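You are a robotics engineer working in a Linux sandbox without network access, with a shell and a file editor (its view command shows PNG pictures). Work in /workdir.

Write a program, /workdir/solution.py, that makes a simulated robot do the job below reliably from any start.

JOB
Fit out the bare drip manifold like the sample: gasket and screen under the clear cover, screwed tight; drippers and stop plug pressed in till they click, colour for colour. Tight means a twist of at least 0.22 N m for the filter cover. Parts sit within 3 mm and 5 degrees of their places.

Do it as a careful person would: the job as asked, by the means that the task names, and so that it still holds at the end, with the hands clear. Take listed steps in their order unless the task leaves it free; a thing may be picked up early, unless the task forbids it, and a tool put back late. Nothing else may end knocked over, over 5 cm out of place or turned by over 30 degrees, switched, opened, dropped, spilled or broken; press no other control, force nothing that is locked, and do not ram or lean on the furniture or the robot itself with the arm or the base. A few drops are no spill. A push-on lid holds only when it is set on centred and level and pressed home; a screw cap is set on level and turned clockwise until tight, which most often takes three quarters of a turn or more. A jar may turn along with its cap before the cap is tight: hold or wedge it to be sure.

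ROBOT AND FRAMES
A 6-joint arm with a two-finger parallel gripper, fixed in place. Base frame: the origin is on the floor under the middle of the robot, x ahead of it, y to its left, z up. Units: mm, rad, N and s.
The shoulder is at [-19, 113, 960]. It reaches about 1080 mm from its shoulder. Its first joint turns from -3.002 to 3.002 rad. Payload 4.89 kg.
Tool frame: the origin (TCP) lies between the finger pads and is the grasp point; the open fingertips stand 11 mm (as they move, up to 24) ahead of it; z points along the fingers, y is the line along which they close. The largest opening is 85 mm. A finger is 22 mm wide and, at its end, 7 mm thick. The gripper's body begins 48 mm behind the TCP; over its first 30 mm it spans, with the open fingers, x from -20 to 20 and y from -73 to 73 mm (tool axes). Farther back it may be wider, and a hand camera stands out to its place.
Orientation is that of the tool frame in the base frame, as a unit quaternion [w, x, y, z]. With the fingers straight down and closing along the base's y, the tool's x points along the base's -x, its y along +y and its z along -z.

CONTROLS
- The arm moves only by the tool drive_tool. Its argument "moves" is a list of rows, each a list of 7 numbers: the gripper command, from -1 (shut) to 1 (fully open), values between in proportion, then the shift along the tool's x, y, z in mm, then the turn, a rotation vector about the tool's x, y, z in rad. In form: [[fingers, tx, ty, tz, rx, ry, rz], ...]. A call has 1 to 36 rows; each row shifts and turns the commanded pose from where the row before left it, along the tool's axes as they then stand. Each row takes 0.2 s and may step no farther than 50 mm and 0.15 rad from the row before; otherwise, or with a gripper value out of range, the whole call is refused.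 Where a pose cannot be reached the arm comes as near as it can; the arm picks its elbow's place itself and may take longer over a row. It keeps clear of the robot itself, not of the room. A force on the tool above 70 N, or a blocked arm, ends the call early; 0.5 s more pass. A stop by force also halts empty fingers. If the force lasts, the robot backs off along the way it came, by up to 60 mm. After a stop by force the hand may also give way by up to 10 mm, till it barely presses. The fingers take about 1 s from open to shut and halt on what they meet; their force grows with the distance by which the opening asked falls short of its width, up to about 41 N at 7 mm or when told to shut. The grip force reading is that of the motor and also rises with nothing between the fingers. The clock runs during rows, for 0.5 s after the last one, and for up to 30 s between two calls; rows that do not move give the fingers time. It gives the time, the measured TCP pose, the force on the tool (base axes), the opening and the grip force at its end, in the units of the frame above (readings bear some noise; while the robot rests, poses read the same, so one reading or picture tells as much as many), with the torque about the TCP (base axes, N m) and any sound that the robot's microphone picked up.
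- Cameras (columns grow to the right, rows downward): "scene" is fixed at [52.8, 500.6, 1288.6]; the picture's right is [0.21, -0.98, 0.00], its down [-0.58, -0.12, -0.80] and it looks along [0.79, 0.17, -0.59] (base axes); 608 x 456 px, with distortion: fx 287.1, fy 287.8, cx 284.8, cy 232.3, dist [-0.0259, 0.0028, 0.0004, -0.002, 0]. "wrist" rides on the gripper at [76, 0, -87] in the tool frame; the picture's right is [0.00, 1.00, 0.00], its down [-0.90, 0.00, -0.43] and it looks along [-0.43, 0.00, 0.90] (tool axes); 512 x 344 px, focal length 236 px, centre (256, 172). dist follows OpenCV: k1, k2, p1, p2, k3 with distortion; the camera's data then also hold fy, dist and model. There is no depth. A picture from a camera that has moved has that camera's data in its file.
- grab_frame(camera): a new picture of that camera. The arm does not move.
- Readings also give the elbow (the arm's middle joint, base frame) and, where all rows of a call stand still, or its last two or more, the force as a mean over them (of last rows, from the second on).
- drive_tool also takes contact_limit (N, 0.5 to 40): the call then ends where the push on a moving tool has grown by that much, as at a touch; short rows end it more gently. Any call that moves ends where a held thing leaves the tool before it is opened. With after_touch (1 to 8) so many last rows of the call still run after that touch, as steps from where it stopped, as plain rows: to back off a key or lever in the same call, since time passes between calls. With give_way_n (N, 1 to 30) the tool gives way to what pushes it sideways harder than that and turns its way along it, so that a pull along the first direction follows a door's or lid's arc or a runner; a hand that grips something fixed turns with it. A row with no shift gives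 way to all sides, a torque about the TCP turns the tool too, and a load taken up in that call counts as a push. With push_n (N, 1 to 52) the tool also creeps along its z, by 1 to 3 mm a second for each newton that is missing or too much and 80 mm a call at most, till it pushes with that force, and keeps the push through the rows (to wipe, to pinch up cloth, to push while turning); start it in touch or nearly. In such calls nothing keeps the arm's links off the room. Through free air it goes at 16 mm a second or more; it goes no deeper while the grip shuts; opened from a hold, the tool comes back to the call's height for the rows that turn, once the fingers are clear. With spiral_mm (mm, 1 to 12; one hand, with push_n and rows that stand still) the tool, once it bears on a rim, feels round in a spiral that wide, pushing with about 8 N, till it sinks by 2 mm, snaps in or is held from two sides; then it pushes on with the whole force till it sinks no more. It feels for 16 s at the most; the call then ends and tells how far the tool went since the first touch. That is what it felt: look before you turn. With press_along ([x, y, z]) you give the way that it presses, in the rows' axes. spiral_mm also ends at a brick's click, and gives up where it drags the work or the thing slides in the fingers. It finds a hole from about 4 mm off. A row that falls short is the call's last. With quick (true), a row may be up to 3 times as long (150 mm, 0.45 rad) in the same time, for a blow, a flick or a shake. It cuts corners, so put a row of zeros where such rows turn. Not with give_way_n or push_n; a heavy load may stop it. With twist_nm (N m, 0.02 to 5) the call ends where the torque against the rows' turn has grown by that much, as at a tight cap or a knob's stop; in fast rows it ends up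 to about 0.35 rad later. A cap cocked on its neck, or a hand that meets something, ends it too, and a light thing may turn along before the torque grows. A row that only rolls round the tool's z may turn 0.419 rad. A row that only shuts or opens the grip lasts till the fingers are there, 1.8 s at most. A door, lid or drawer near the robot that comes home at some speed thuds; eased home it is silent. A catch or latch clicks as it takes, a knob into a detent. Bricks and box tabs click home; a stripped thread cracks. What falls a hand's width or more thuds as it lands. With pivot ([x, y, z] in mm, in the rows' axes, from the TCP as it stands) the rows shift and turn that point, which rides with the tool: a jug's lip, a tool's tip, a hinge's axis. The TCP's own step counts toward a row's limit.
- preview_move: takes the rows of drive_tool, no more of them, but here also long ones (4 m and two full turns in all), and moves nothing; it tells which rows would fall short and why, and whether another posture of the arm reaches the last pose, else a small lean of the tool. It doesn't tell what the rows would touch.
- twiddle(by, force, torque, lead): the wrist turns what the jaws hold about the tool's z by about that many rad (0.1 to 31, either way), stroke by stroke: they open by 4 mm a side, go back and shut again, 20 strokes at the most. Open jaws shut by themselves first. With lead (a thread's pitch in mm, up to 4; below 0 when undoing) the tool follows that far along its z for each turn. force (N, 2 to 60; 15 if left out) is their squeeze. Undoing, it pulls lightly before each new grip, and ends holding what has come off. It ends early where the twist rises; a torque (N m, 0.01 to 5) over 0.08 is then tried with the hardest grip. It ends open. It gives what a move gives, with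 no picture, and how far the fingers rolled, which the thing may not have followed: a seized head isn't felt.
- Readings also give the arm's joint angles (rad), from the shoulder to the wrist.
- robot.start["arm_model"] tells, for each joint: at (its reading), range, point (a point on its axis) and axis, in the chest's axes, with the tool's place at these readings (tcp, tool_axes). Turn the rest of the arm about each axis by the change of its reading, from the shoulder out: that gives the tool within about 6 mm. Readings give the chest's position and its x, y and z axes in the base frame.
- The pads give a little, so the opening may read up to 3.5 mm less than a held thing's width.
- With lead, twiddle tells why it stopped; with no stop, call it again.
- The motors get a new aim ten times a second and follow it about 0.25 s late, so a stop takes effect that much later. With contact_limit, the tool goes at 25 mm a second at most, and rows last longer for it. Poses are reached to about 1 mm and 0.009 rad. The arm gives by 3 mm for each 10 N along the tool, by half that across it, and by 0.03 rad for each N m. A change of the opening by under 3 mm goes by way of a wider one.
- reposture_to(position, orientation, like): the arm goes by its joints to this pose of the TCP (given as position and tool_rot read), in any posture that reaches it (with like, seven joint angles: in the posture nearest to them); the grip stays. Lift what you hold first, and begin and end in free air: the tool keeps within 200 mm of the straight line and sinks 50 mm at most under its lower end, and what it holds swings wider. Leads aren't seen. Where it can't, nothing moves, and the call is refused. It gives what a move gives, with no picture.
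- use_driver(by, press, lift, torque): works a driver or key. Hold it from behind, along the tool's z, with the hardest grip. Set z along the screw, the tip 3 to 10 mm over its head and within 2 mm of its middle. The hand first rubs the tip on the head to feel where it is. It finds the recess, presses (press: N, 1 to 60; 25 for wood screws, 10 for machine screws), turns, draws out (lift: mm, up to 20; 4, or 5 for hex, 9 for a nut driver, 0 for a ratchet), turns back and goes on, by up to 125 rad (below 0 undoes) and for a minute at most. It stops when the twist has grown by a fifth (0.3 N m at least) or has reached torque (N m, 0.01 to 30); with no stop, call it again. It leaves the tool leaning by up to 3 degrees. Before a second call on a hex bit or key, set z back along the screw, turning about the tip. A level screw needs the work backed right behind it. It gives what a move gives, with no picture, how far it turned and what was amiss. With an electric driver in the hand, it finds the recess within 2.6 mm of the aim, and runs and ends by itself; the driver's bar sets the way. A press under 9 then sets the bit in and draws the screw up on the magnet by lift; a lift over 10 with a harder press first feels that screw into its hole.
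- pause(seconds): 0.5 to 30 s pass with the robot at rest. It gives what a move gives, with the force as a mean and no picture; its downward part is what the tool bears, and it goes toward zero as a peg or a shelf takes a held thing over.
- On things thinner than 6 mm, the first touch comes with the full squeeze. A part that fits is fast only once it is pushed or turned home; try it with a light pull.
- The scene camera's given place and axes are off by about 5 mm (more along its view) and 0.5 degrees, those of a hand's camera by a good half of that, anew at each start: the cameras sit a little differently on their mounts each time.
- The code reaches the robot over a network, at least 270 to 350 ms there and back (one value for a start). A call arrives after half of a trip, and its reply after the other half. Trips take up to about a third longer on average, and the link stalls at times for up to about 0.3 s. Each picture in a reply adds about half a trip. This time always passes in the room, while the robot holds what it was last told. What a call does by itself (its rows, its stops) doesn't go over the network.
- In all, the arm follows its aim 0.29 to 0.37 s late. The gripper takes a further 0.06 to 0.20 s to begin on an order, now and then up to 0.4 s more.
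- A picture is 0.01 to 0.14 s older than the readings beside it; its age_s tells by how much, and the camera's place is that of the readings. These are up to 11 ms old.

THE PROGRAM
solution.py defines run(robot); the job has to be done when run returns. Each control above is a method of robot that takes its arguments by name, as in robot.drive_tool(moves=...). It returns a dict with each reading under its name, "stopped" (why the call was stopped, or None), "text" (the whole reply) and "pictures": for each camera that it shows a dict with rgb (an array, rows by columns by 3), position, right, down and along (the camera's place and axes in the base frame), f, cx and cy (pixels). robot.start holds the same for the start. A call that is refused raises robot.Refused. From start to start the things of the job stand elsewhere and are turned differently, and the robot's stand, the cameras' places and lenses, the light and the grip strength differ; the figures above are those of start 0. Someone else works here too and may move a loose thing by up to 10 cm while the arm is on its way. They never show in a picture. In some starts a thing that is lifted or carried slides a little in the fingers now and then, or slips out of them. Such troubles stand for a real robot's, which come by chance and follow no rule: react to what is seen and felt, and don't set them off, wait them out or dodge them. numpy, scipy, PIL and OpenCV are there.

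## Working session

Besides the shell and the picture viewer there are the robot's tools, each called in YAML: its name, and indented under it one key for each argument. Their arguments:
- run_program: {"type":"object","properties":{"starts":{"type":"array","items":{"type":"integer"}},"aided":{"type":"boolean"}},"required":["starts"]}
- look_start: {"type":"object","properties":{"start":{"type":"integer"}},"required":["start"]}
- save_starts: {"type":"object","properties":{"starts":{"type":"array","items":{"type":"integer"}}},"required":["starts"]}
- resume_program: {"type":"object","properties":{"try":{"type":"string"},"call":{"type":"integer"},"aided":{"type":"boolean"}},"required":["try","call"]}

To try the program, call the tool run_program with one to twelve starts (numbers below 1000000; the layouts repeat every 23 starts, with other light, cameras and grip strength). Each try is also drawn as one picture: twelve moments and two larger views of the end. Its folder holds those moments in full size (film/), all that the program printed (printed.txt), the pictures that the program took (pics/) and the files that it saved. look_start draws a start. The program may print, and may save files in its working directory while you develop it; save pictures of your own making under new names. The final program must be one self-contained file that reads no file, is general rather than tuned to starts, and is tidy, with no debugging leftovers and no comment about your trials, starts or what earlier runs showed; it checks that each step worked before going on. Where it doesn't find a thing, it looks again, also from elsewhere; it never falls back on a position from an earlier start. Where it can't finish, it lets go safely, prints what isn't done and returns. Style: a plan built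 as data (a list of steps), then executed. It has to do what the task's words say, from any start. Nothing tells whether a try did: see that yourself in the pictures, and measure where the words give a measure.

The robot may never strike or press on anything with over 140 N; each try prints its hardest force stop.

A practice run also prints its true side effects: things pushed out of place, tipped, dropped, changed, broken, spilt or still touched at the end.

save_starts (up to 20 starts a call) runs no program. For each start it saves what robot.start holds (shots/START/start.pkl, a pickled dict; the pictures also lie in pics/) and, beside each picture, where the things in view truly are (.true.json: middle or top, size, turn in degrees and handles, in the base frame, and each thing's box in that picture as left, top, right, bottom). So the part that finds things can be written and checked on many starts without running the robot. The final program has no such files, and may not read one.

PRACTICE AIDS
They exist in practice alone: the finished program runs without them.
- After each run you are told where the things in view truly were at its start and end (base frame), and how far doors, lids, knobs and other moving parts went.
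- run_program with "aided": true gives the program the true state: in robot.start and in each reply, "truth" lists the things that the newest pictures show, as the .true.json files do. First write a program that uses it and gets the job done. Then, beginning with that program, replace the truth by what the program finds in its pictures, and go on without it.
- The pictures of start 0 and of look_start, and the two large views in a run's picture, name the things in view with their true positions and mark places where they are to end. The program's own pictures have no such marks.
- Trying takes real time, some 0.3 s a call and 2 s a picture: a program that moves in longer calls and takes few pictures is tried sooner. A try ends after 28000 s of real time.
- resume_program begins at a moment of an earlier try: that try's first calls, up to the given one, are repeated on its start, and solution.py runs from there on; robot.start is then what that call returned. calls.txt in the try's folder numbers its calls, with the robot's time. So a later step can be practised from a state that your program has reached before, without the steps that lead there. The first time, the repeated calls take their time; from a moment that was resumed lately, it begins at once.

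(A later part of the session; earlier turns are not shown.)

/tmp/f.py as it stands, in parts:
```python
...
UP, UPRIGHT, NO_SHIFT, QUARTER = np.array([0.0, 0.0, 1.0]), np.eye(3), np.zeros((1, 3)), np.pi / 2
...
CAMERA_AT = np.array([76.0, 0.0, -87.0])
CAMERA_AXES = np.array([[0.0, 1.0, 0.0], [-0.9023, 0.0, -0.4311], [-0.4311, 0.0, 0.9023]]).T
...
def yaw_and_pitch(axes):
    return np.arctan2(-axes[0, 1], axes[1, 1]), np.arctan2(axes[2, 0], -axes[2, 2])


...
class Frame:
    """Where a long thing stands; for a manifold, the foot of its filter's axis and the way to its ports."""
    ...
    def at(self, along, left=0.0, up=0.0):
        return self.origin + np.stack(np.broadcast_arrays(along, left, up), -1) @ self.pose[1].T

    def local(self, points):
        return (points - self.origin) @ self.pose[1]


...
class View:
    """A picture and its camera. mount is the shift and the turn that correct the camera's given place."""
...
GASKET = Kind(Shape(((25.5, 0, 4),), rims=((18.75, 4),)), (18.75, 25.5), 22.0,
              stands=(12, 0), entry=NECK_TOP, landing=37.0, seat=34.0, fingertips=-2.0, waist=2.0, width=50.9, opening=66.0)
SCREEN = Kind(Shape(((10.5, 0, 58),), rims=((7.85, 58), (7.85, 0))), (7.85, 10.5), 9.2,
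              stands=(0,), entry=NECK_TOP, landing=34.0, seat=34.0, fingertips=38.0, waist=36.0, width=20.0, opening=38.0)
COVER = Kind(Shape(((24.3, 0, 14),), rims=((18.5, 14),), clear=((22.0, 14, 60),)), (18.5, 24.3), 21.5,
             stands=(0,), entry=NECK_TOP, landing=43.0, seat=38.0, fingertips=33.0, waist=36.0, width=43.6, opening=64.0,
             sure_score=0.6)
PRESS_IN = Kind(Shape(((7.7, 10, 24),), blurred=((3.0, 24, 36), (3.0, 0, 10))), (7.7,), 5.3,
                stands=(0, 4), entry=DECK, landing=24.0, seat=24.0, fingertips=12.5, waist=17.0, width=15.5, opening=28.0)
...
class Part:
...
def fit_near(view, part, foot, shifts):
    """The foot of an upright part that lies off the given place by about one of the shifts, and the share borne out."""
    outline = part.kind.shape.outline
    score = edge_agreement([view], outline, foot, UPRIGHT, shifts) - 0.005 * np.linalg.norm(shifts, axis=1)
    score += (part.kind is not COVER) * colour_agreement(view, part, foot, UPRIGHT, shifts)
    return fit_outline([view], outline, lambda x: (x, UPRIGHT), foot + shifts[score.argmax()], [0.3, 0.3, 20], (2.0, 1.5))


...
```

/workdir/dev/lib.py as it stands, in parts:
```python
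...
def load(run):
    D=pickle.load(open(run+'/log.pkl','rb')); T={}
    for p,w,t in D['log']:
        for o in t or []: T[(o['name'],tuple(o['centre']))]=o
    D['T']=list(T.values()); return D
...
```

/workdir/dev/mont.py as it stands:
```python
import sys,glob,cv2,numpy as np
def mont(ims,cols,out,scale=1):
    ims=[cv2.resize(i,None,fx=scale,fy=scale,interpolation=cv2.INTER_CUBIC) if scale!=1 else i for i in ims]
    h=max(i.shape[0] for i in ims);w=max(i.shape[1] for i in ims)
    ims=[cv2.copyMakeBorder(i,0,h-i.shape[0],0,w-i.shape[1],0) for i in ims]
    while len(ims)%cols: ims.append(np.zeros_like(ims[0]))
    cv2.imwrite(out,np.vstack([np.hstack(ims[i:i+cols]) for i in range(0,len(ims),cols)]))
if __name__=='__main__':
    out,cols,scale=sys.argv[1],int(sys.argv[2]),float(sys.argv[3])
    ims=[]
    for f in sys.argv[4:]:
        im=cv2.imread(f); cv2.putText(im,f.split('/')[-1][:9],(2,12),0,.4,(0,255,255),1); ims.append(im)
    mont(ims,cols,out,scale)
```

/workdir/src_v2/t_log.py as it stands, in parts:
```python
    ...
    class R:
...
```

```bash
cd /workdir; cat > dev/mkaim.py <<'EOF'
exec(open('/workdir/dev/lib.py').read())
D=[]; C=np.array([76.3,0,-86.7])
for run in sorted(glob.glob('/workdir/runs/02[1-7]_*')):
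    try: L=pickle.load(open(run+'/log.pkl','rb'))
    except Exception: continue
    S=None; first=False; on=False; n=0; ref=None; B=[]; E=[]
    for e in L:
        if e[0]=='leave':
            S=e[2]
            if e[1]=='pick': first=True; Apick=A
        if e[0]=='enter' and e[1]=='take_aim': on=True
        if e[0]=='call':
            n+=1; r=e[3]
            if 'position' in r:
                st=r; A=Rotation.from_quat(np.roll(r['tool_rot'],-1)).as_matrix(); P=np.array(r['position'])
                T=[t for t in r.get('truth') or [] if t['name'].split()[-1] in('plug','dripper','screen','cover','gasket')]
                shut='moves' in e[2] and e[2]['moves'][0][0]==-1
                if T: t=min(T,key=lambda t:np.linalg.norm(np.array(t['centre'])-P-22*A[:,2])); cur=(np.array(t['centre'])-P)@A
                if not shut: ref=None
                elif ref is None: ref=cur
            else:
                pic=r['pictures']['wrist']; B.append(np.array(pic['position'])-P-A@C)
                E.append(Rotation.from_matrix(View(pic).given_axes@(A@CAMERA_AXES).T).as_rotvec())
                if on:
                    on=False
                    if first and S['hold']:
                        name,pitch,foot=S['hold']; sh=[p[3] for p in S['parts'] if p[0]==name][0]
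                        pic=dict(pic); pic['rgb']=np.uint8(pic['rgb']); b=np.mean(B,0); pic['position']=np.array(pic['position'])-b
                        foot=foot-(b@Apick)*[1,0,1]
                        D.append(dict(run=run[-12:],n=n,name=name,pitch=pitch,foot=foot,shade=sh,pic=pic,mount=S['mount'],P=P,A=A,w=st['gripper_width'],true=A@(cur-ref)))
                    first=False
    if B: print(run[-12:],np.round(np.mean(B,0),2),np.round(np.std(B,0),2),np.round(np.mean(E,0)*1000,1),np.round(np.std(E,0)*1000,1))
print(st['position'],st['tool_rot'],pic['position'],pic['right'])
print(len(D)); pickle.dump(D,open('/workdir/dev/aim.pkl','wb'))
EOF
python dev/mkaim.py | tail -22
```

```text
/023_start85 [-1.67  0.08  0.08] [0.18 0.17 0.19] [0.3 2.1 0.9] [1.  1.1 0.8]
/023_start86 [1.21 1.06 0.07] [0.17 0.19 0.15] [-0.2  1.   0. ] [1.  0.9 0.8]
/024_start63 [1.31 0.61 0.06] [0.18 0.16 0.18] [ 0.8 -0.9  0.2] [1.  1.  0.8]
/024_start66 [0.13 1.3  0.04] [0.16 0.17 0.15] [-0.6  0.6  0.7] [1.  1.  0.7]
/024_start68 [-1.02 -0.75  0.07] [0.17 0.17 0.14] [ 0.1 -0.3 -1.1] [1.1 1.1 0.7]
/024_start81 [-1.62 -0.31  0.07] [0.18 0.16 0.16] [-0.7  1.3 -0.5] [1.  1.1 0.9]
/024_start82 [-1.61 -0.65  0.06] [0.19 0.17 0.15] [-0.2 -0.2 -0.8] [1.  1.  0.8]
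/024_start85 [-1.64  0.1   0.07] [0.17 0.17 0.14] [0.2 2.2 0.8] [1.  1.1 0.8]
026_start104 [ 0.84 -1.26  0.08] [0.15 0.18 0.17] [-0.7 -1.1 -1.2] [1.  1.1 0.8]
026_start105 [-1.49 -0.31  0.08] [0.18 0.17 0.17] [-1.6 -1.5 -0.1] [1.  1.1 0.8]
026_start108 [-1.45 -0.58  0.08] [0.18 0.17 0.16] [0.8 0.5 0.1] [1.1 1.  0.8]
026_start109 [1.42 1.02 0.09] [0.17 0.17 0.17] [ 0.5 -1.2 -0.4] [1.  1.  0.8]
026_start112 [-1.4  -0.57  0.06] [0.13 0.15 0.17] [ 0.4 -0.7  0.3] [0.8 0.8 0.8]
026_start114 [-1.48  0.55  0.08] [0.19 0.18 0.17] [-0.2  2.2 -0.3] [1.1 1.  0.7]
027_start103 [-0.3   1.42  0.09] [0.2  0.16 0.17] [-1.4 -0.4 -0.7] [1.  1.  0.8]
027_start106 [-1.19  0.62  0.06] [0.17 0.16 0.18] [-0.3 -0.1  0.5] [1.  1.1 0.8]
027_start108 [-1.46 -0.59  0.08] [0.17 0.17 0.16] [0.8 0.5 0.2] [1.  1.  0.8]
027_start112 [-1.34 -0.58  0.06] [0.18 0.17 0.16] [ 0.3 -0.3  0.2] [1.  1.1 0.8]
/027_start94 [ 0.32 -1.31  0.06] [0.19 0.18 0.14] [-0.6  0.7  0.8] [1.  1.  0.9]
/027_start97 [-0.82 -1.48  0.09] [0.17 0.17 0.15] [ 1.2  0.3 -1.9] [1.  1.1 0.7]
[220.3, 833.0, 877.0] [-0.001, -0.391, 0.92, 0.0] [166.2 779.4 907.9] [-0.7156  0.6984 -0.0035]
330
```

```bash
cd /workdir; cat > dev/t33.py <<'EOF'
exec(open('/workdir/dev/lib.py').read())
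np.set_printoptions(suppress=True,precision=2,linewidth=200)
D=pickle.load(open('/workdir/dev/aim.pkl','rb')); R=[]
for d in D:
    k={'gasket':GASKET,'screen':SCREEN,'cover':COVER}.get(d['name'],PRESS_IN); part=Part(d['name'],k,0,d['shade'],None)
    pic=dict(d['pic'],position=d['P']+d['A']@CAMERA_AT)
    v=View(pic,d['mount']); across=Frame(np.zeros(3),yaw_and_pitch(d['A'])[0]); aside=np.arange(-1.5,1.6,.5)
    row=[]
    for s in (0,3,5,8,14):
        foot=d['P']+d['A']@d['foot']+s*UP
        a,sa=fit_near(v,part,foot,across.at(*np.meshgrid(np.arange(-7,7.1,.5),aside)).reshape(-1,3))
        b,sb=fit_near(v,part,foot,across.at(0,*np.meshgrid(aside,np.arange(-20,-1.9,.5))).reshape(-1,3))
        row.append([*across.local(a-foot),sa,*across.local(b-foot),sb])
    R.append((d['run'],d['n'],d['name'].split()[0],np.degrees(d['pitch']),across.local(d['true']),np.array(row)))
pickle.dump(R,open('/workdir/dev/aimres.pkl','wb'))
for name in ('gasket','screen','cover','dripper','stop'):
    X=np.array([r[5][0] for r in R if r[2]==name and np.linalg.norm(r[4])<0.7])
    print(name,len(X),'lateral fit mean',X[:,:4].mean(0),'sd',X[:,:4].std(0),'max',np.abs(X[:,:2]).max(0),'min share',X[:,3].min())
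for r in R:
    if np.linalg.norm(r[4])>0.7 or np.abs(r[5][0][:2]).max()>1.2 or r[5][0][3]<.5: print(r[0],r[1],r[2],round(r[3]),'true',r[4],r[5][0])
EOF
time python dev/t33.py
```

```text
gasket 19 lateral fit mean [ 0.77 -0.08  0.    0.88] sd [0.34 0.24 0.   0.07] max [1.32 0.69] min share 0.7052631578947368
screen 15 lateral fit mean [ 0.37  0.08 -0.    0.72] sd [0.71 0.39 0.   0.05] max [1.66 0.8 ] min share 0.5604395604395604
cover 18 lateral fit mean [ 0.37 -0.09 -0.    0.69] sd [0.27 0.27 0.   0.05] max [1.08 0.55] min share 0.5918367346938775
dripper 106 lateral fit mean [ 0.47  0.06 -0.    0.79] sd [0.35 0.29 0.   0.08] max [1.55 0.71] min share 0.5897435897435898
stop 14 lateral fit mean [ 0.49 -0.37 -0.    0.74] sd [0.25 0.4  0.   0.07] max [0.93 1.11] min share 0.631578947368421
/021_start66 91 screen 0 true [0.94 0.53 0.  ] [ 0.44 -0.25 -0.    0.7   0.05  1.38 -2.    0.51]
/021_start66 124 cover 0 true [-0.39  0.25  0.61] [ -0.03  -0.14  -0.     0.79  -0.13  -0.4  -12.     0.5 ]
/021_start66 227 dripper 10 true [ 0.12 -0.16 -0.69] [ 0.24 -0.18 -0.    0.84  1.11 -0.32 -2.    0.89]
/021_start66 250 dripper 10 true [-0.58 -0.28 -0.4 ] [ 0.12  0.26 -0.    0.79  0.81  0.19 -2.    0.79]
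/021_start66 274 dripper 5 true [ 0.5   0.68 -1.6 ] [-0.75 -0.17 -0.    0.71  0.34 -0.5  -2.    0.79]
/021_start66 578 stop 10 true [-0.56 -0.07  0.49] [-0.39  0.84  0.    0.71 -0.15 -0.28 -2.    0.53]
/021_start67 60 gasket 0 true [-0.49  0.17  0.4 ] [ 1.24 -0.09  0.01  0.92  0.32  0.02 -2.    0.47]
/021_start67 125 cover 0 true [0.75 0.17 0.29] [ 0.42 -0.44  0.    0.72 -0.71 -1.26 -9.    0.45]
/021_start67 238 dripper 35 true [-0.45 -0.42 -1.51] [ 0.09 -0.06  0.    0.78  0.13 -0.36 -2.    0.78]
/021_start67 260 dripper 10 true [-1.02 -0.16 -0.3 ] [-0.13  0.03 -0.    0.82  0.64 -0.36 -2.    0.82]
/021_start67 303 stop 0 true [0.97 0.78 0.19] [ 0.67 -0.1  -0.    0.79  0.    1.56 -2.    0.54]
/021_start68 57 gasket 0 true [0.21 0.13 0.5 ] [ 1.24 -0.09  0.01  0.93  0.32 -0.23 -2.    0.47]
/021_start68 89 screen 0 true [ 0.65 -0.33 -0.2 ] [ 0.48  0.6   0.    0.75 -0.24  0.89 -2.    0.56]
/021_start68 167 dripper 0 true [-0.41  0.83 -0.1 ] [ 0.59 -0.26 -0.    0.79  1.55 -0.08 -2.    0.79]
/021_start68 281 dripper 0 true [-0.09  0.02 -0.7 ] [ 0.48 -0.04 -0.    0.79 -0.32  2.25 -2.    0.51]
/021_start69 91 screen 0 true [-0.81 -0.7  -0.01] [ 0.42 -0.02 -0.    0.84 -0.56  0.08 -5.    0.5 ]
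/021_start69 267 dripper 20 true [0.37 0.41 0.79] [ 0.49  0.42 -0.    0.85  0.91  0.45 -2.    0.85]
/021_start69 289 dripper 0 true [-0.01  1.06  0.3 ] [ 0.09 -0.06  0.    0.88  1.36 -0.66 -2.    0.77]
/021_start70 100 screen 0 true [0.01 0.27 0.8 ] [ 0.96 -0.05 -0.    0.67  0.33 -0.89 -2.    0.41]
/021_start70 132 cover 0 true [-0.7  -0.23 -0.6 ] [ -0.01  -0.08   0.     0.72  -0.07   0.19 -12.5    0.53]
/021_start70 231 dripper 0 true [ 0.83  0.26 -0.1 ] [  0.59   0.23  -0.     0.79  -1.13   0.39 -10.5    0.54]
/021_start70 255 dripper 0 true [-0.84  0.29  0.3 ] [ 0.01  0.25 -0.    0.82  1.45  0.26 -2.    0.87]
/021_start70 278 dripper 25 true [ 1.15  0.05 -0.45] [ 0.83  0.02 -0.    0.81 -0.9   0.46 -2.    0.47]
/021_start70 302 dripper 0 true [-0.71  0.28 -0.2 ] [-0.33  0.11 -0.    0.72  1.21  0.08 -2.    0.92]
/021_start71 91 screen 0 true [-0.29 -0.14  0.8 ] [ 0.76  0.12 -0.    0.79  0.28  0.31 -2.    0.51]
/021_start71 124 cover 0 true [ 0.06 -0.73  0.2 ] [  0.61  -0.09  -0.     0.74  -0.33  -0.1  -11.     0.46]
/021_start71 176 dripper 10 true [-0.19  0.77 -0.29] [ 0.22 -0.14 -0.    0.79  0.92 -0.32 -2.    0.84]
/021_start71 201 dripper 1 true [-0.09  0.71  0.4 ] [ 0.07 -0.74  0.    0.74  1.11 -0.63 -2.    0.82]
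/021_start71 227 dripper 35 true [-0.42  0.78 -0.28] [ 0.03 -0.54  0.    0.74  0.43 -0.43 -5.5   0.83]
/021_start72 67 gasket 0 true [ 0.34  0.92 -0.5 ] [ 1.42  0.29 -0.    0.56  0.87  0.3  -2.    0.43]
/021_start72 201 dripper -5 true [ 0.15  0.39 -0.6 ] [ 0.    0.25  0.    0.67  1.2   0.54 -2.    0.59]
/021_start72 225 dripper 35 true [-0.38 -0.26 -1.94] [ 0.73 -0.55 -0.    0.87  0.88 -0.24 -5.5   0.96]
/021_start72 291 dripper 10 true [ 0.02 -0.9   0.2 ] [ 0.24  0.08 -0.    0.82  0.64  0.96 -2.    0.71]
/021_start72 316 stop 0 true [ 0.21 -0.89  0.21] [ 0.24 -0.04 -0.    0.68  0.42 -0.89 -2.    0.53]
/021_start73 58 gasket 0 true [ 0.38 -0.53  0.91] [ 0.9  -0.26  0.    0.79 -0.32 -0.59 -2.    0.42]
/021_start73 89 screen 0 true [ 0.4   1.05 -0.2 ] [ 0.89  0.18  0.    0.68  0.24  0.36 -2.    0.48]
/021_start73 192 dripper 35 true [-0.19 -0.8   0.03] [ 0.36  0.01  0.    0.78  0.4   0.49 -2.    0.74]
/021_start73 214 dripper 0 true [-1.18  0.36 -0.2 ] [ 0.42  0.19 -0.    0.79  0.46 -2.25 -2.    0.49]
/021_start73 239 dripper 0 true [ 0.72 -0.25 -0.1 ] [-0.17  0.01  0.    0.84  1.31 -0.22 -2.    0.76]
/021_start73 292 dripper 5 true [0.58 0.48 0.1 ] [ 0.91 -0.22 -0.    0.69 -0.73  0.34 -2.    0.65]
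/021_start73 315 stop 5 true [-0.91  0.44  0.4 ] [-0.18 -0.31 -0.    0.71  0.84 -0.29 -2.    0.82]
/021_start74 73 gasket 0 true [ 1.09  0.02 -0.4 ] [ 0.54 -0.12  0.    0.88 -0.37 -0.1  -2.01  0.45]
/021_start74 136 cover 0 true [-0.57  0.62  0.49] [ -0.01  -0.19  -0.     0.73  -0.03  -0.54 -12.5    0.56]
/021_start74 207 dripper 5 true [-0.62 -0.42  0.1 ] [ 0.82  0.02 -0.    0.82 -0.61  2.35 -2.    0.45]
/021_start74 232 dripper 0 true [-0.39  0.66  0.5 ] [ 0.38  0.17 -0.    0.82 -0.78  0.31 -2.    0.46]
/021_start74 255 dripper 0 true [ 0.19 -0.74  0.1 ] [ 0.52  0.17 -0.    0.85  0.67 -0.69 -2.    0.44]
/021_start74 301 dripper 0 true [-0.86  0.21 -0.4 ] [-0.33 -0.59 -0.    0.79  1.05 -0.37 -2.    0.82]
/021_start74 326 stop 20 true [ 0.5   0.92 -0.59] [ 0.77  0.11 -0.    0.66 -0.64 -2.43 -2.    0.42]
/021_start75 92 screen 0 true [0.22 0.39 0.69] [ 0.81  0.49 -0.    0.88 -0.51  0.5  -4.5   0.54]
/021_start75 226 dripper 0 true [-0.71 -0.51 -0.09] [ 0.27  0.24 -0.    0.79  1.22  0.43 -2.    0.87]
/021_start76 58 gasket 0 true [-0.59  0.55 -0.4 ] [ 0.34 -0.28  0.    0.95 -0.57 -0.22 -2.    0.45]
/021_start76 89 screen 0 true [-0.23 -0.59  0.2 ] [-1.6  -0.56 -0.    0.73  0.12 -0.58 -2.    0.77]
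/021_start76 120 cover 0 true [ 0.39  0.59 -0.2 ] [  0.38  -0.56  -0.     0.76   0.26  -0.64 -12.     0.58]
/021_start76 171 dripper 0 true [-0.27 -0.67 -0.3 ] [ 0.47 -0.26 -0.    0.68  1.06  0.02 -2.    0.55]
/021_start76 220 dripper 0 true [ 0.01  0.79 -0.4 ] [ 0.14 -0.16 -0.    0.84  1.21  0.26 -2.    0.74]
/021_start76 245 dripper 0 true [-0.8  -0.21 -0.1 ] [ 0.41  0.22  0.    0.71 -0.3   0.27 -2.    0.47]
/021_start77 62 gasket 0 true [-0.25  0.46  0.6 ] [ 0.17 -0.01  0.    0.79  1.12  0.29 -2.    0.65]
/021_start77 126 cover 0 true [ 0.53 -0.17 -0.5 ] [  0.29  -0.49  -0.     0.77   0.05  -0.48 -12.     0.59]
/021_start77 200 dripper 0 true [-0.04  0.64 -0.5 ] [-0.    0.39 -0.    0.74  1.38  0.22 -2.    0.76]
/021_start77 221 dripper 0 true [-0.1   1.39  0.3 ] [ 0.85  0.02 -0.    0.64  0.92  0.64 -2.    0.63]
/021_start77 245 dripper 0 true [-0.86 -0.15 -1.3 ] [-0.47  0.38 -0.    0.68  0.6   0.25 -2.    0.76]
/021_start77 267 dripper 0 true [-0.7   0.09  0.1 ] [ 1.27  0.43 -0.    0.82 -1.26  0.29 -9.5   0.59]
/021_start77 289 dripper 0 true [ 0.21 -0.27 -0.7 ] [-0.73 -0.4  -0.    0.74  0.3   0.55 -2.    0.62]
/023_start63 63 gasket 0 true [0.03 0.4  0.8 ] [ 0.54 -0.02  0.    0.86 -0.26 -0.01 -2.    0.47]
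/023_start63 129 cover 0 true [-0.76  0.12 -0.2 ] [  0.58  -0.2   -0.     0.72  -0.31  -0.36 -11.5    0.58]
/023_start63 224 dripper -5 true [-0.66  0.25 -0.31] [  0.57   0.62   0.     0.88  -1.01   0.29 -11.5    0.65]
/023_start63 248 dripper 0 true [-0.44  0.54  0.5 ] [ 0.01  0.29 -0.    0.8   1.06  0.47 -2.    0.68]
/023_start63 321 stop 0 true [ 0.39 -0.73 -0.  ] [ 0.37 -0.57  0.    0.93  0.99 -0.61 -2.    0.72]
/023_start66 57 gasket 0 true [0.01 0.74 0.31] [ 0.19 -0.17  0.    0.96  1.17 -0.41 -1.99  0.66]
/023_start66 91 screen 0 true [ 0.44 -0.69 -0.4 ] [-0.06  0.6  -0.    0.75  1.26  1.23 -2.    0.64]
/023_start66 253 dripper 10 true [ 0.4  -0.76 -0.49] [ 0.5   0.39  0.    0.74  0.68 -1.27 -2.    0.56]
/023_start66 276 dripper 5 true [0.64 0.6  0.41] [-0.08 -0.19 -0.    0.79  1.02 -0.18 -2.    0.79]
/023_start66 324 stop 15 true [-0.59 -0.29 -2.01] [-0.43  0.19 -0.    0.67  0.17  0.01 -2.    0.69]
/023_start68 58 gasket 0 true [ 0.66  0.27 -0.6 ] [ 0.45 -0.04 -0.    0.92 -0.46 -0.23 -2.    0.47]
/023_start68 125 cover 0 true [-0.23  0.25 -0.9 ] [  0.33  -0.41  -0.     0.65   0.07  -0.29 -11.5    0.41]
/023_start68 171 dripper 0 true [-0.31  0.61 -0.3 ] [ 0.67  0.09 -0.    0.74  1.41 -0.01 -2.    0.79]
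/023_start68 241 dripper 0 true [ 0.57 -0.56  0.4 ] [ 0.4   0.14 -0.    0.9  -1.17  0.3  -2.    0.59]
/023_start68 263 dripper 10 true [-0.49  0.23  0.82] [ 0.09  0.28  0.    0.76  0.71  0.25 -2.    0.68]
/023_start78 57 gasket 0 true [-0.89  0.06  0.4 ] [ 0.47 -0.26  0.01  0.88 -0.58 -0.23 -2.01  0.49]
/023_start78 151 cover 0 true [-0.84 -0.76  0.91] [  0.39  -0.9   -0.     0.63  -0.35  -0.21 -12.     0.63]
/023_start78 265 dripper 5 true [0.51 0.46 0.3 ] [ 0.33 -0.04 -0.    0.8   0.17  2.4  -2.    0.41]
/023_start78 287 dripper 0 true [ 0.37  0.53 -0.3 ] [ 0.39 -0.1  -0.    0.77  0.16  1.64 -2.    0.49]
/023_start79 57 gasket 0 true [-0.23 -0.95 -0.1 ] [ 0.93 -0.11  0.    0.77  0.02 -0.02 -2.    0.38]
/023_start79 89 screen 0 true [-0.52 -0.57  0.11] [-1.24  0.29 -0.    0.59  0.23  0.28 -2.    0.67]
/023_start79 119 cover 0 true [-0.66 -0.24 -0.1 ] [  0.68   0.15  -0.     0.74   0.06   0.15 -11.5    0.55]
/023_start79 193 dripper 35 true [ 0.2   0.67 -0.27] [ 0.82  0.04  0.    0.91  0.25 -1.03 -2.    0.52]
/023_start79 236 dripper 0 true [ 0.78  0.23 -0.09] [ 0.1   0.3  -0.    0.9   1.42  0.16 -2.    0.9 ]
/023_start80 90 screen 0 true [-0.19 -0.64  0.59] [ 0.88  0.02  0.    0.71  0.53  0.67 -2.    0.54]
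/023_start80 121 cover 0 true [-0.56 -0.65 -0.3 ] [ 0.03 -0.06 -0.    0.69  0.95  0.05 -2.    0.69]
/023_start80 168 dripper -10 true [ 0.34 -0.47  0.32] [ 1.55 -0.17 -0.    0.79  1.02 -1.91 -2.    0.54]
/023_start80 256 dripper 0 true [1.08 0.11 0.2 ] [  0.69  -0.23  -0.     0.69  -0.92   0.02 -11.     0.69]
/023_start81 247 dripper 0 true [-0.58  0.23 -1.6 ] [-1.2  -0.07 -0.    0.74  0.07 -0.05 -2.    0.77]
/023_start81 269 dripper 0 true [-0.66 -0.11  0.73] [ 1.7   0.24  0.    0.79 -1.1   0.2  -9.    0.59]
/023_start82 58 gasket 0 true [-0.36  0.6  -0.08] [ 0.54 -0.43 -0.    0.89 -0.49 -0.34 -2.01  0.45]
/023_start82 89 screen 0 true [-0.79  0.63 -0.09] [ 0.8  -0.19 -0.    0.65 -0.07 -0.68 -2.    0.45]
/023_start82 120 cover 0 true [0.53 0.85 0.3 ] [  0.41  -0.1   -0.     0.64  -0.39  -0.04 -12.     0.52]
/023_start82 212 dripper 0 true [-0.21  0.32  0.59] [ 0.87  0.49  0.    0.68 -0.66  0.35 -2.    0.47]
/023_start83 58 gasket 0 true [-0.07 -0.95 -0.4 ] [ 0.58  0.45  0.    0.89 -0.42  0.33 -2.    0.46]
/023_start83 90 screen 0 true [ 0.09 -0.73  0.49] [ 1.37  0.53 -0.    0.74  0.18  0.91 -2.    0.45]
/023_start83 197 dripper 35 true [ 0.24 -0.3  -0.61] [ 0.62 -0.26 -0.    0.87  0.59 -0.25 -3.    0.91]
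/023_start83 245 dripper -5 true [ 0.38 -0.61  0.39] [ 0.87  0.54 -0.    0.66 -0.23  0.98 -8.    0.44]
/023_start83 267 dripper -5 true [ 1.24 -0.07  0.09] [ 0.64  0.66 -0.    0.67  1.69  0.99 -2.    0.72]
/023_start83 314 stop 0 true [ 0.74 -0.11  0.09] [ 1.14  0.56 -0.    0.87  1.13 -0.6  -2.    0.53]
/023_start84 89 screen 0 true [-0.34  0.63 -0.5 ] [ 0.43  0.73 -0.    0.8  -0.16  0.87 -2.    0.56]
/023_start84 121 cover 0 true [-0.87  0.52  0.3 ] [  0.18   0.13  -0.     0.7   -0.13   0.7  -12.     0.48]
/023_start84 235 dripper 0 true [-0.98  0.46 -0.5 ] [ 0.04  0.38 -0.    0.79  1.06 -0.74 -2.    0.56]
/023_start84 257 dripper -5 true [-0.08 -0.78 -0.5 ] [  0.47   0.38  -0.     0.88  -1.15   0.26 -11.     0.5 ]
/023_start84 303 stop 25 true [ 0.58 -0.71  0.1 ] [ 0.91  0.17 -0.    0.67  1.05 -0.34 -2.    0.76]
/023_start85 58 gasket 0 true [ 0.42 -0.05  0.4 ] [ 1.32 -0.32 -0.    0.96 -0.06 -0.85 -2.    0.36]
/023_start85 90 screen 0 true [-0.68 -0.2   0.49] [-0.06  0.44 -0.    0.81 -0.48  0.62 -2.    0.58]
/023_start85 288 dripper 0 true [ 0.  -0.2 -1.8] [-0.43 -0.67  0.    0.79  1.1  -0.41 -2.    0.82]
/023_start85 359 stop 0 true [-0.9  0.4 -0.1] [ 1.02  0.07 -0.    0.67 -0.52  2.41 -2.    0.44]
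/023_start86 72 gasket 0 true [0.6  0.61 0.6 ] [ 1.02 -0.08  0.    0.91 -0.21  0.09 -2.    0.44]
/023_start86 189 dripper 0 true [-0.27 -0.66  0.09] [ 0.21 -0.35 -0.    0.74  1.56 -0.1  -2.    0.77]
/023_start86 303 dripper 0 true [ 0.58 -0.22 -0.4 ] [ 0.44  0.47 -0.    0.77 -0.57  1.09 -2.    0.51]
/023_start86 325 stop 0 true [-0.82 -0.55 -0.09] [ 0.62 -0.09 -0.    0.77 -0.99 -0.88 -2.    0.44]
/024_start63 134 screen 0 true [ 0.04  0.19 -1.2 ] [-0.05  0.1  -0.    0.7   0.9   0.09 -2.    0.65]
/024_start63 243 cover 0 true [-0.79 -0.25 -0.01] [ 0.08  0.47 -0.    0.78  0.51  0.52 -2.    0.71]
/024_start63 825 dripper 0 true [ 0.35  0.6  -0.2 ] [ 0.28  0.11 -0.    0.79  1.18  0.1  -2.    0.79]
/024_start63 848 dripper 0 true [0.24 0.78 0.  ] [ 0.51  0.41 -0.    0.77  0.81  0.97 -2.    0.67]
/024_start63 1008 dripper 0 true [ 0.88 -0.06 -0.1 ] [ 0.64 -0.12 -0.    0.89  1.07  0.93 -2.    0.71]
/024_start63 1177 stop 0 true [-0.68  0.43 -0.7 ] [-0.07 -0.04  0.    0.82  0.84 -0.04 -2.    0.65]
/024_start66 96 gasket 0 true [ 0.05 -1.06  0.5 ] [ 0.7   0.06  0.01  0.86 -0.34  0.11 -2.01  0.45]
/024_start66 129 screen 0 true [0.56 0.79 0.61] [ 1.55  0.07  0.    0.78  0.09  0.46 -3.5   0.34]
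/024_start66 241 cover -15 true [ -0.13  -0.33 -12.69] [ -5.85  -1.08   0.     0.47   0.41   0.87 -12.     0.67]
/024_start66 402 dripper 0 true [-0.29  0.85  0.7 ] [ 0.46  0.44 -0.    0.85 -0.87  0.39 -2.    0.49]
/024_start68 96 gasket 0 true [ 0.14 -0.81 -0.09] [ 0.24 -0.1   0.01  0.93  1.09 -0.08 -2.    0.6 ]
/024_start68 127 screen 0 true [-0.64 -0.48  0.38] [-0.02 -0.08 -0.    0.69  1.06 -0.26 -2.    0.69]
/024_start68 202 cover 0 true [-0.09 -0.84  0.6 ] [-0.01 -0.33 -0.    0.63  0.82 -0.51 -2.    0.71]
/024_start68 251 dripper 0 true [-0.45  0.51 -0.4 ] [ 0.51 -0.3  -0.    0.75  1.65 -0.37 -2.    0.65]
/024_start68 284 dripper 5 true [ 0.24  0.19 -2.3 ] [-0.73  0.44 -0.    0.79  0.29  0.41 -2.    0.9 ]
/024_start81 126 screen 0 true [-0.85  0.36  0.11] [ 0.65  0.22 -0.    0.71 -0.35  0.73 -2.    0.42]
/024_start82 291 dripper 0 true [-0.27  0.03 -1.5 ] [-0.71 -0.62 -0.    0.68  0.53 -0.26 -2.    0.68]
/024_start82 641 dripper 0 true [-0.01  0.64 -0.4 ] [  0.35   0.16  -0.     0.79  -0.42  -0.01 -11.     0.61]
/024_start82 664 dripper 0 true [-0.77 -0.41 -2.3 ] [-0.97  0.43 -0.    0.68  0.36  0.23 -2.    0.79]
/024_start82 871 dripper 0 true [-0.97  0.73 -0.2 ] [ 0.33 -0.24 -0.    0.89  1.66 -0.24 -2.    0.95]
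/024_start82 894 dripper 10 true [0.69 0.71 0.21] [ 0.4   0.05 -0.    0.82  0.69  1.24 -2.    0.53]
/024_start82 986 stop 0 true [-0.33  0.53  0.51] [ 2.17  1.07  0.    0.63 -0.7  -2.11 -3.    0.46]
/024_start85 125 screen 0 true [-0.05  0.3   0.8 ] [ 1.41  0.67 -0.    0.69  0.33  0.46 -2.    0.46]
/024_start85 235 cover 0 true [ 0.27  1.08 -0.  ] [  0.94   0.25  -0.     0.65  -0.36  -0.05 -12.     0.54]
/024_start85 317 dripper 15 true [0.91 0.26 0.41] [ 0.23 -0.37 -0.    0.75  0.43  0.51 -2.    0.55]
026_start104 284 dripper 0 true [ 0.44  0.56 -0.5 ] [ 0.38 -0.04 -0.    0.64  1.09 -0.9  -2.    0.62]
026_start104 655 stop 0 true [-0.87  0.09  0.11] [  0.27  -0.17  -0.     0.67   0.4   -2.65 -17.     0.41]
026_start105 513 dripper 0 true [-0.86 -0.1   0.19] [ 0.69  0.29 -0.    0.82  1.07  0.64 -2.    0.69]
026_start105 729 stop 0 true [ 0.48 -0.8  -1.5 ] [-0.07  0.23 -0.    0.68  0.32  1.03 -2.    0.49]
026_start109 254 dripper 0 true [ 0.26 -0.98 -0.4 ] [ 0.25 -0.15 -0.    0.66  1.5  -0.02 -2.    0.74]
026_start109 574 dripper 0 true [0.58 0.98 0.41] [  0.97   0.33  -0.     0.79  -0.79   0.12 -11.     0.38]
026_start109 786 stop 0 true [-0.28  0.56 -0.5 ] [ 0.35 -0.07 -0.    0.74  0.46 -1.31 -2.    0.51]
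026_start114 623 dripper 0 true [-0.66  0.1   0.71] [ 1.03  0.14 -0.    0.69  1.04 -1.28 -2.    0.54]
027_start103 355 dripper 10 true [ 0.75 -0.37 -0.31] [ 0.48 -0.47 -0.    0.82  1.21 -0.65 -2.    0.55]
027_start103 561 dripper 0 true [-0.79  0.18 -1.49] [-0.66  0.2  -0.    0.72  0.77  0.01 -2.    0.85]
027_start106 70 gasket 0 true [-0.14 -0.43  0.59] [ 0.5   0.28  0.    0.88 -0.63  0.46 -2.    0.47]
027_start106 372 dripper 25 true [ 0.56 -0.44  0.  ] [ 0.53  0.04  0.    0.88  0.95  0.06 -2.    0.88]
027_start106 715 stop 0 true [-0.03 -0.01 -1.3 ] [-0.49 -0.37 -0.    0.72  0.68 -0.35 -2.    0.72]
027_start108 665 stop 0 true [ 0.09 -0.64  0.4 ] [ 0.31  0.06 -0.    0.82 -0.29 -1.49 -2.    0.44]
027_start112 90 screen 0 true [-0.41  0.96  2.91] [ 3.41  0.46  0.    0.63 -0.28 -0.1  -2.    0.42]
027_start112 200 cover 0 true [-0.32  1.29 -6.21] [ 0.23  0.63 -0.    0.36  0.12  0.58 -5.5   0.61]
027_start112 298 cover 0 true [0.23 0.79 0.4 ] [ 0.23 -0.02 -0.    0.65  0.83  0.31 -2.    0.55]
/027_start94 60 gasket 0 true [-0.34 -0.4   1.02] [ 0.28  0.18 -0.    0.82  1.33  0.39 -2.    0.73]
/027_start94 92 screen 0 true [-0.44 -0.19  0.3 ] [ 1.66  0.31  0.    0.71  0.38  0.17 -2.5   0.41]
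/027_start94 688 stop 0 true [0.89 0.28 0.31] [ 0.75 -0.62  0.    0.67  0.19 -2.36 -2.    0.49]
/027_start97 107 screen 0 true [-1.18  0.22  0.3 ] [ 0.53  0.27 -0.    0.71 -0.35  0.5  -2.    0.51]
/027_start97 395 dripper 10 true [ 0.54 -0.73 -1.1 ] [-0.02 -0.38  0.    0.71  0.8  -0.23 -2.    0.74]
/027_start97 569 stop 0 true [-0.64 -0.38  0.49] [ 0.28 -0.58 -0.    0.58  1.61 -0.78 -2.    0.63]
real	0m48.103s
user	0m45.577s
sys	0m2.728s
```

```bash
cd /workdir; cat > dev/t34.py <<'EOF'
import pickle,numpy as np
np.set_printoptions(suppress=True,precision=2,linewidth=200)
R=[r for r in pickle.load(open('/workdir/dev/aimres.pkl','rb')) if r[4][2]>-1.2 and r[4][2]<1.5]
S=(0,3,5,8,14)
for k,pen in ((0.0,0.0),(0.05,0.1),(0.08,0.1),(0.1,0.1),(0.1,0.15),(0.15,0.15),(0.15,0.2),(0.2,.2)):
    print('k',k,'pen',pen)
    for names in (('gasket',),('screen',),('cover',),('dripper','stop')):
        out=[]
        for i,s in enumerate(S):
            E=[]
            for r in R:
                if r[2] not in names: continue
                x=r[5][i]; ref=r[5][0][:2]
                sa=x[3]-k*np.hypot(x[0],x[1]); sb=x[7]-k*np.hypot(x[4],x[5])-pen
                c=x[:3] if sa>=sb else x[4:7]
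                if max(x[3],x[7])<0.4: c=np.zeros(3)
                E.append((np.hypot(*(c[:2]-ref)),abs(c[2]+s)))
            E=np.array(E); out.append('s%d: lat>1.2 %d max %.1f z>3 %d max %.0f'%(s,(E[:,0]>1.2).sum(),E[:,0].max(),(E[:,1]>3.01).sum(),E[:,1].max()))
        print('  ',names[0][:4],len(E),' | '.join(out))
EOF
python dev/t34.py
```

```text
k 0.0 pen 0.0
   gask 36 s0: lat>1.2 0 max 0.0 z>3 0 max 0 | s3: lat>1.2 0 max 1.0 z>3 0 max 1 | s5: lat>1.2 1 max 3.1 z>3 1 max 5 | s8: lat>1.2 1 max 1.4 z>3 0 max 2 | s14: lat>1.2 1 max 1.4 z>3 0 max 2
   scre 34 s0: lat>1.2 3 max 1.7 z>3 0 max 2 | s3: lat>1.2 5 max 2.8 z>3 0 max 3 | s5: lat>1.2 6 max 4.2 z>3 1 max 5 | s8: lat>1.2 5 max 1.6 z>3 0 max 2 | s14: lat>1.2 5 max 1.6 z>3 0 max 2
   cove 36 s0: lat>1.2 0 max 1.1 z>3 2 max 13 | s3: lat>1.2 2 max 1.4 z>3 0 max 3 | s5: lat>1.2 1 max 2.3 z>3 1 max 5 | s8: lat>1.2 0 max 1.0 z>3 0 max 1 | s14: lat>1.2 0 max 1.0 z>3 0 max 1
   drip 207 s0: lat>1.2 16 max 1.5 z>3 1 max 5 | s3: lat>1.2 59 max 2.7 z>3 2 max 5 | s5: lat>1.2 69 max 6.7 z>3 60 max 5 | s8: lat>1.2 63 max 6.3 z>3 54 max 8 | s14: lat>1.2 45 max 9.0 z>3 33 max 14
k 0.05 pen 0.1
   gask 36 s0: lat>1.2 0 max 0.0 z>3 0 max 0 | s3: lat>1.2 1 max 2.4 z>3 0 max 3 | s5: lat>1.2 1 max 3.1 z>3 1 max 5 | s8: lat>1.2 1 max 1.4 z>3 0 max 2 | s14: lat>1.2 1 max 1.4 z>3 0 max 2
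   scre 34 s0: lat>1.2 1 max 1.5 z>3 0 max 2 | s3: lat>1.2 8 max 2.9 z>3 0 max 3 | s5: lat>1.2 5 max 1.6 z>3 0 max 2 | s8: lat>1.2 5 max 1.6 z>3 0 max 2 | s14: lat>1.2 5 max 1.6 z>3 1 max 14
   cove 36 s0: lat>1.2 0 max 0.0 z>3 0 max 0 | s3: lat>1.2 3 max 1.4 z>3 0 max 3 | s5: lat>1.2 1 max 2.3 z>3 1 max 5 | s8: lat>1.2 0 max 1.0 z>3 0 max 1 | s14: lat>1.2 0 max 1.0 z>3 0 max 1
   drip 207 s0: lat>1.2 1 max 1.5 z>3 0 max 2 | s3: lat>1.2 90 max 2.8 z>3 1 max 3 | s5: lat>1.2 68 max 4.0 z>3 63 max 5 | s8: lat>1.2 43 max 5.8 z>3 30 max 8 | s14: lat>1.2 34 max 5.4 z>3 23 max 14
k 0.08 pen 0.1
   gask 36 s0: lat>1.2 0 max 0.0 z>3 0 max 0 | s3: lat>1.2 1 max 2.4 z>3 0 max 3 | s5: lat>1.2 1 max 1.4 z>3 0 max 2 | s8: lat>1.2 1 max 1.4 z>3 0 max 2 | s14: lat>1.2 1 max 1.4 z>3 0 max 2
   scre 34 s0: lat>1.2 2 max 1.7 z>3 0 max 2 | s3: lat>1.2 5 max 2.8 z>3 0 max 3 | s5: lat>1.2 5 max 1.6 z>3 0 max 2 | s8: lat>1.2 5 max 1.6 z>3 0 max 2 | s14: lat>1.2 5 max 1.6 z>3 0 max 2
   cove 36 s0: lat>1.2 0 max 0.0 z>3 0 max 0 | s3: lat>1.2 2 max 1.4 z>3 0 max 3 | s5: lat>1.2 1 max 2.3 z>3 1 max 5 | s8: lat>1.2 0 max 1.0 z>3 0 max 1 | s14: lat>1.2 0 max 1.0 z>3 0 max 1
   drip 207 s0: lat>1.2 1 max 1.5 z>3 0 max 2 | s3: lat>1.2 62 max 2.7 z>3 2 max 5 | s5: lat>1.2 49 max 3.7 z>3 42 max 5 | s8: lat>1.2 35 max 5.8 z>3 18 max 8 | s14: lat>1.2 32 max 2.5 z>3 21 max 14
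k 0.1 pen 0.1
   gask 36 s0: lat>1.2 0 max 0.0 z>3 0 max 0 | s3: lat>1.2 1 max 2.4 z>3 0 max 3 | s5: lat>1.2 1 max 1.4 z>3 0 max 2 | s8: lat>1.2 1 max 1.4 z>3 0 max 2 | s14: lat>1.2 1 max 1.4 z>3 0 max 2
   scre 34 s0: lat>1.2 2 max 1.7 z>3 0 max 2 | s3: lat>1.2 3 max 2.5 z>3 0 max 3 | s5: lat>1.2 5 max 1.6 z>3 0 max 2 | s8: lat>1.2 5 max 1.6 z>3 0 max 2 | s14: lat>1.2 5 max 1.6 z>3 0 max 2
   cove 36 s0: lat>1.2 0 max 0.0 z>3 0 max 0 | s3: lat>1.2 2 max 1.4 z>3 0 max 3 | s5: lat>1.2 1 max 2.3 z>3 1 max 5 | s8: lat>1.2 0 max 1.0 z>3 0 max 1 | s14: lat>1.2 0 max 1.0 z>3 0 max 1
   drip 207 s0: lat>1.2 1 max 1.5 z>3 0 max 2 | s3: lat>1.2 53 max 2.7 z>3 2 max 5 | s5: lat>1.2 43 max 3.7 z>3 34 max 5 | s8: lat>1.2 33 max 2.8 z>3 15 max 8 | s14: lat>1.2 32 max 2.5 z>3 20 max 14
k 0.1 pen 0.15
   gask 36 s0: lat>1.2 0 max 0.0 z>3 0 max 0 | s3: lat>1.2 3 max 2.4 z>3 0 max 3 | s5: lat>1.2 1 max 1.4 z>3 0 max 2 | s8: lat>1.2 1 max 1.4 z>3 0 max 2 | s14: lat>1.2 1 max 1.4 z>3 0 max 2
   scre 34 s0: lat>1.2 2 max 1.7 z>3 0 max 2 | s3: lat>1.2 6 max 2.8 z>3 0 max 3 | s5: lat>1.2 5 max 1.6 z>3 0 max 2 | s8: lat>1.2 5 max 1.6 z>3 0 max 2 | s14: lat>1.2 5 max 1.6 z>3 1 max 14
   cove 36 s0: lat>1.2 0 max 0.0 z>3 0 max 0 | s3: lat>1.2 6 max 1.6 z>3 0 max 3 | s5: lat>1.2 1 max 2.3 z>3 2 max 5 | s8: lat>1.2 0 max 1.0 z>3 0 max 1 | s14: lat>1.2 0 max 1.0 z>3 0 max 1
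   drip 207 s0: lat>1.2 0 max 1.0 z>3 0 max 2 | s3: lat>1.2 88 max 2.7 z>3 0 max 3 | s5: lat>1.2 55 max 3.7 z>3 52 max 5 | s8: lat>1.2 35 max 5.8 z>3 18 max 8 | s14: lat>1.2 32 max 2.5 z>3 21 max 14
k 0.15 pen 0.15
   gask 36 s0: lat>1.2 0 max 0.0 z>3 0 max 0 | s3: lat>1.2 2 max 2.4 z>3 0 max 3 | s5: lat>1.2 1 max 1.4 z>3 0 max 2 | s8: lat>1.2 1 max 1.4 z>3 0 max 2 | s14: lat>1.2 1 max 1.4 z>3 0 max 2
   scre 34 s0: lat>1.2 2 max 1.7 z>3 0 max 2 | s3: lat>1.2 5 max 2.7 z>3 0 max 3 | s5: lat>1.2 5 max 1.6 z>3 0 max 2 | s8: lat>1.2 5 max 1.6 z>3 0 max 2 | s14: lat>1.2 5 max 1.6 z>3 1 max 14
   cove 36 s0: lat>1.2 0 max 0.0 z>3 0 max 0 | s3: lat>1.2 3 max 1.6 z>3 0 max 3 | s5: lat>1.2 0 max 1.0 z>3 1 max 5 | s8: lat>1.2 0 max 1.0 z>3 0 max 1 | s14: lat>1.2 0 max 1.0 z>3 0 max 1
   drip 207 s0: lat>1.2 0 max 1.0 z>3 0 max 2 | s3: lat>1.2 53 max 2.7 z>3 0 max 3 | s5: lat>1.2 37 max 3.7 z>3 31 max 5 | s8: lat>1.2 32 max 2.5 z>3 14 max 8 | s14: lat>1.2 31 max 2.5 z>3 19 max 14
k 0.15 pen 0.2
   gask 36 s0: lat>1.2 0 max 0.0 z>3 0 max 0 | s3: lat>1.2 4 max 2.4 z>3 0 max 3 | s5: lat>1.2 1 max 1.4 z>3 0 max 2 | s8: lat>1.2 1 max 1.4 z>3 0 max 2 | s14: lat>1.2 1 max 1.4 z>3 0 max 2
   scre 34 s0: lat>1.2 2 max 1.7 z>3 0 max 2 | s3: lat>1.2 5 max 2.8 z>3 0 max 3 | s5: lat>1.2 5 max 1.6 z>3 0 max 2 | s8: lat>1.2 5 max 1.6 z>3 0 max 2 | s14: lat>1.2 5 max 1.6 z>3 1 max 14
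   cove 36 s0: lat>1.2 0 max 0.0 z>3 0 max 0 | s3: lat>1.2 6 max 1.6 z>3 0 max 3 | s5: lat>1.2 1 max 2.3 z>3 4 max 5 | s8: lat>1.2 0 max 1.0 z>3 0 max 1 | s14: lat>1.2 0 max 1.0 z>3 0 max 1
   drip 207 s0: lat>1.2 0 max 0.0 z>3 0 max 0 | s3: lat>1.2 89 max 2.7 z>3 0 max 3 | s5: lat>1.2 52 max 3.7 z>3 50 max 5 | s8: lat>1.2 34 max 2.8 z>3 16 max 8 | s14: lat>1.2 32 max 2.5 z>3 24 max 14
k 0.2 pen 0.2
   gask 36 s0: lat>1.2 0 max 0.0 z>3 0 max 0 | s3: lat>1.2 4 max 2.4 z>3 0 max 3 | s5: lat>1.2 1 max 1.4 z>3 0 max 2 | s8: lat>1.2 1 max 1.4 z>3 0 max 2 | s14: lat>1.2 1 max 1.4 z>3 0 max 2
   scre 34 s0: lat>1.2 2 max 1.7 z>3 0 max 2 | s3: lat>1.2 5 max 2.7 z>3 0 max 3 | s5: lat>1.2 5 max 1.6 z>3 0 max 2 | s8: lat>1.2 5 max 1.6 z>3 0 max 2 | s14: lat>1.2 5 max 1.6 z>3 1 max 14
   cove 36 s0: lat>1.2 0 max 0.0 z>3 0 max 0 | s3: lat>1.2 6 max 1.6 z>3 0 max 3 | s5: lat>1.2 0 max 1.0 z>3 2 max 5 | s8: lat>1.2 0 max 1.0 z>3 0 max 1 | s14: lat>1.2 0 max 1.0 z>3 0 max 1
   drip 207 s0: lat>1.2 0 max 0.0 z>3 0 max 0 | s3: lat>1.2 57 max 2.7 z>3 0 max 3 | s5: lat>1.2 36 max 3.7 z>3 30 max 5 | s8: lat>1.2 31 max 2.5 z>3 13 max 8 | s14: lat>1.2 31 max 2.5 z>3 21 max 14
```

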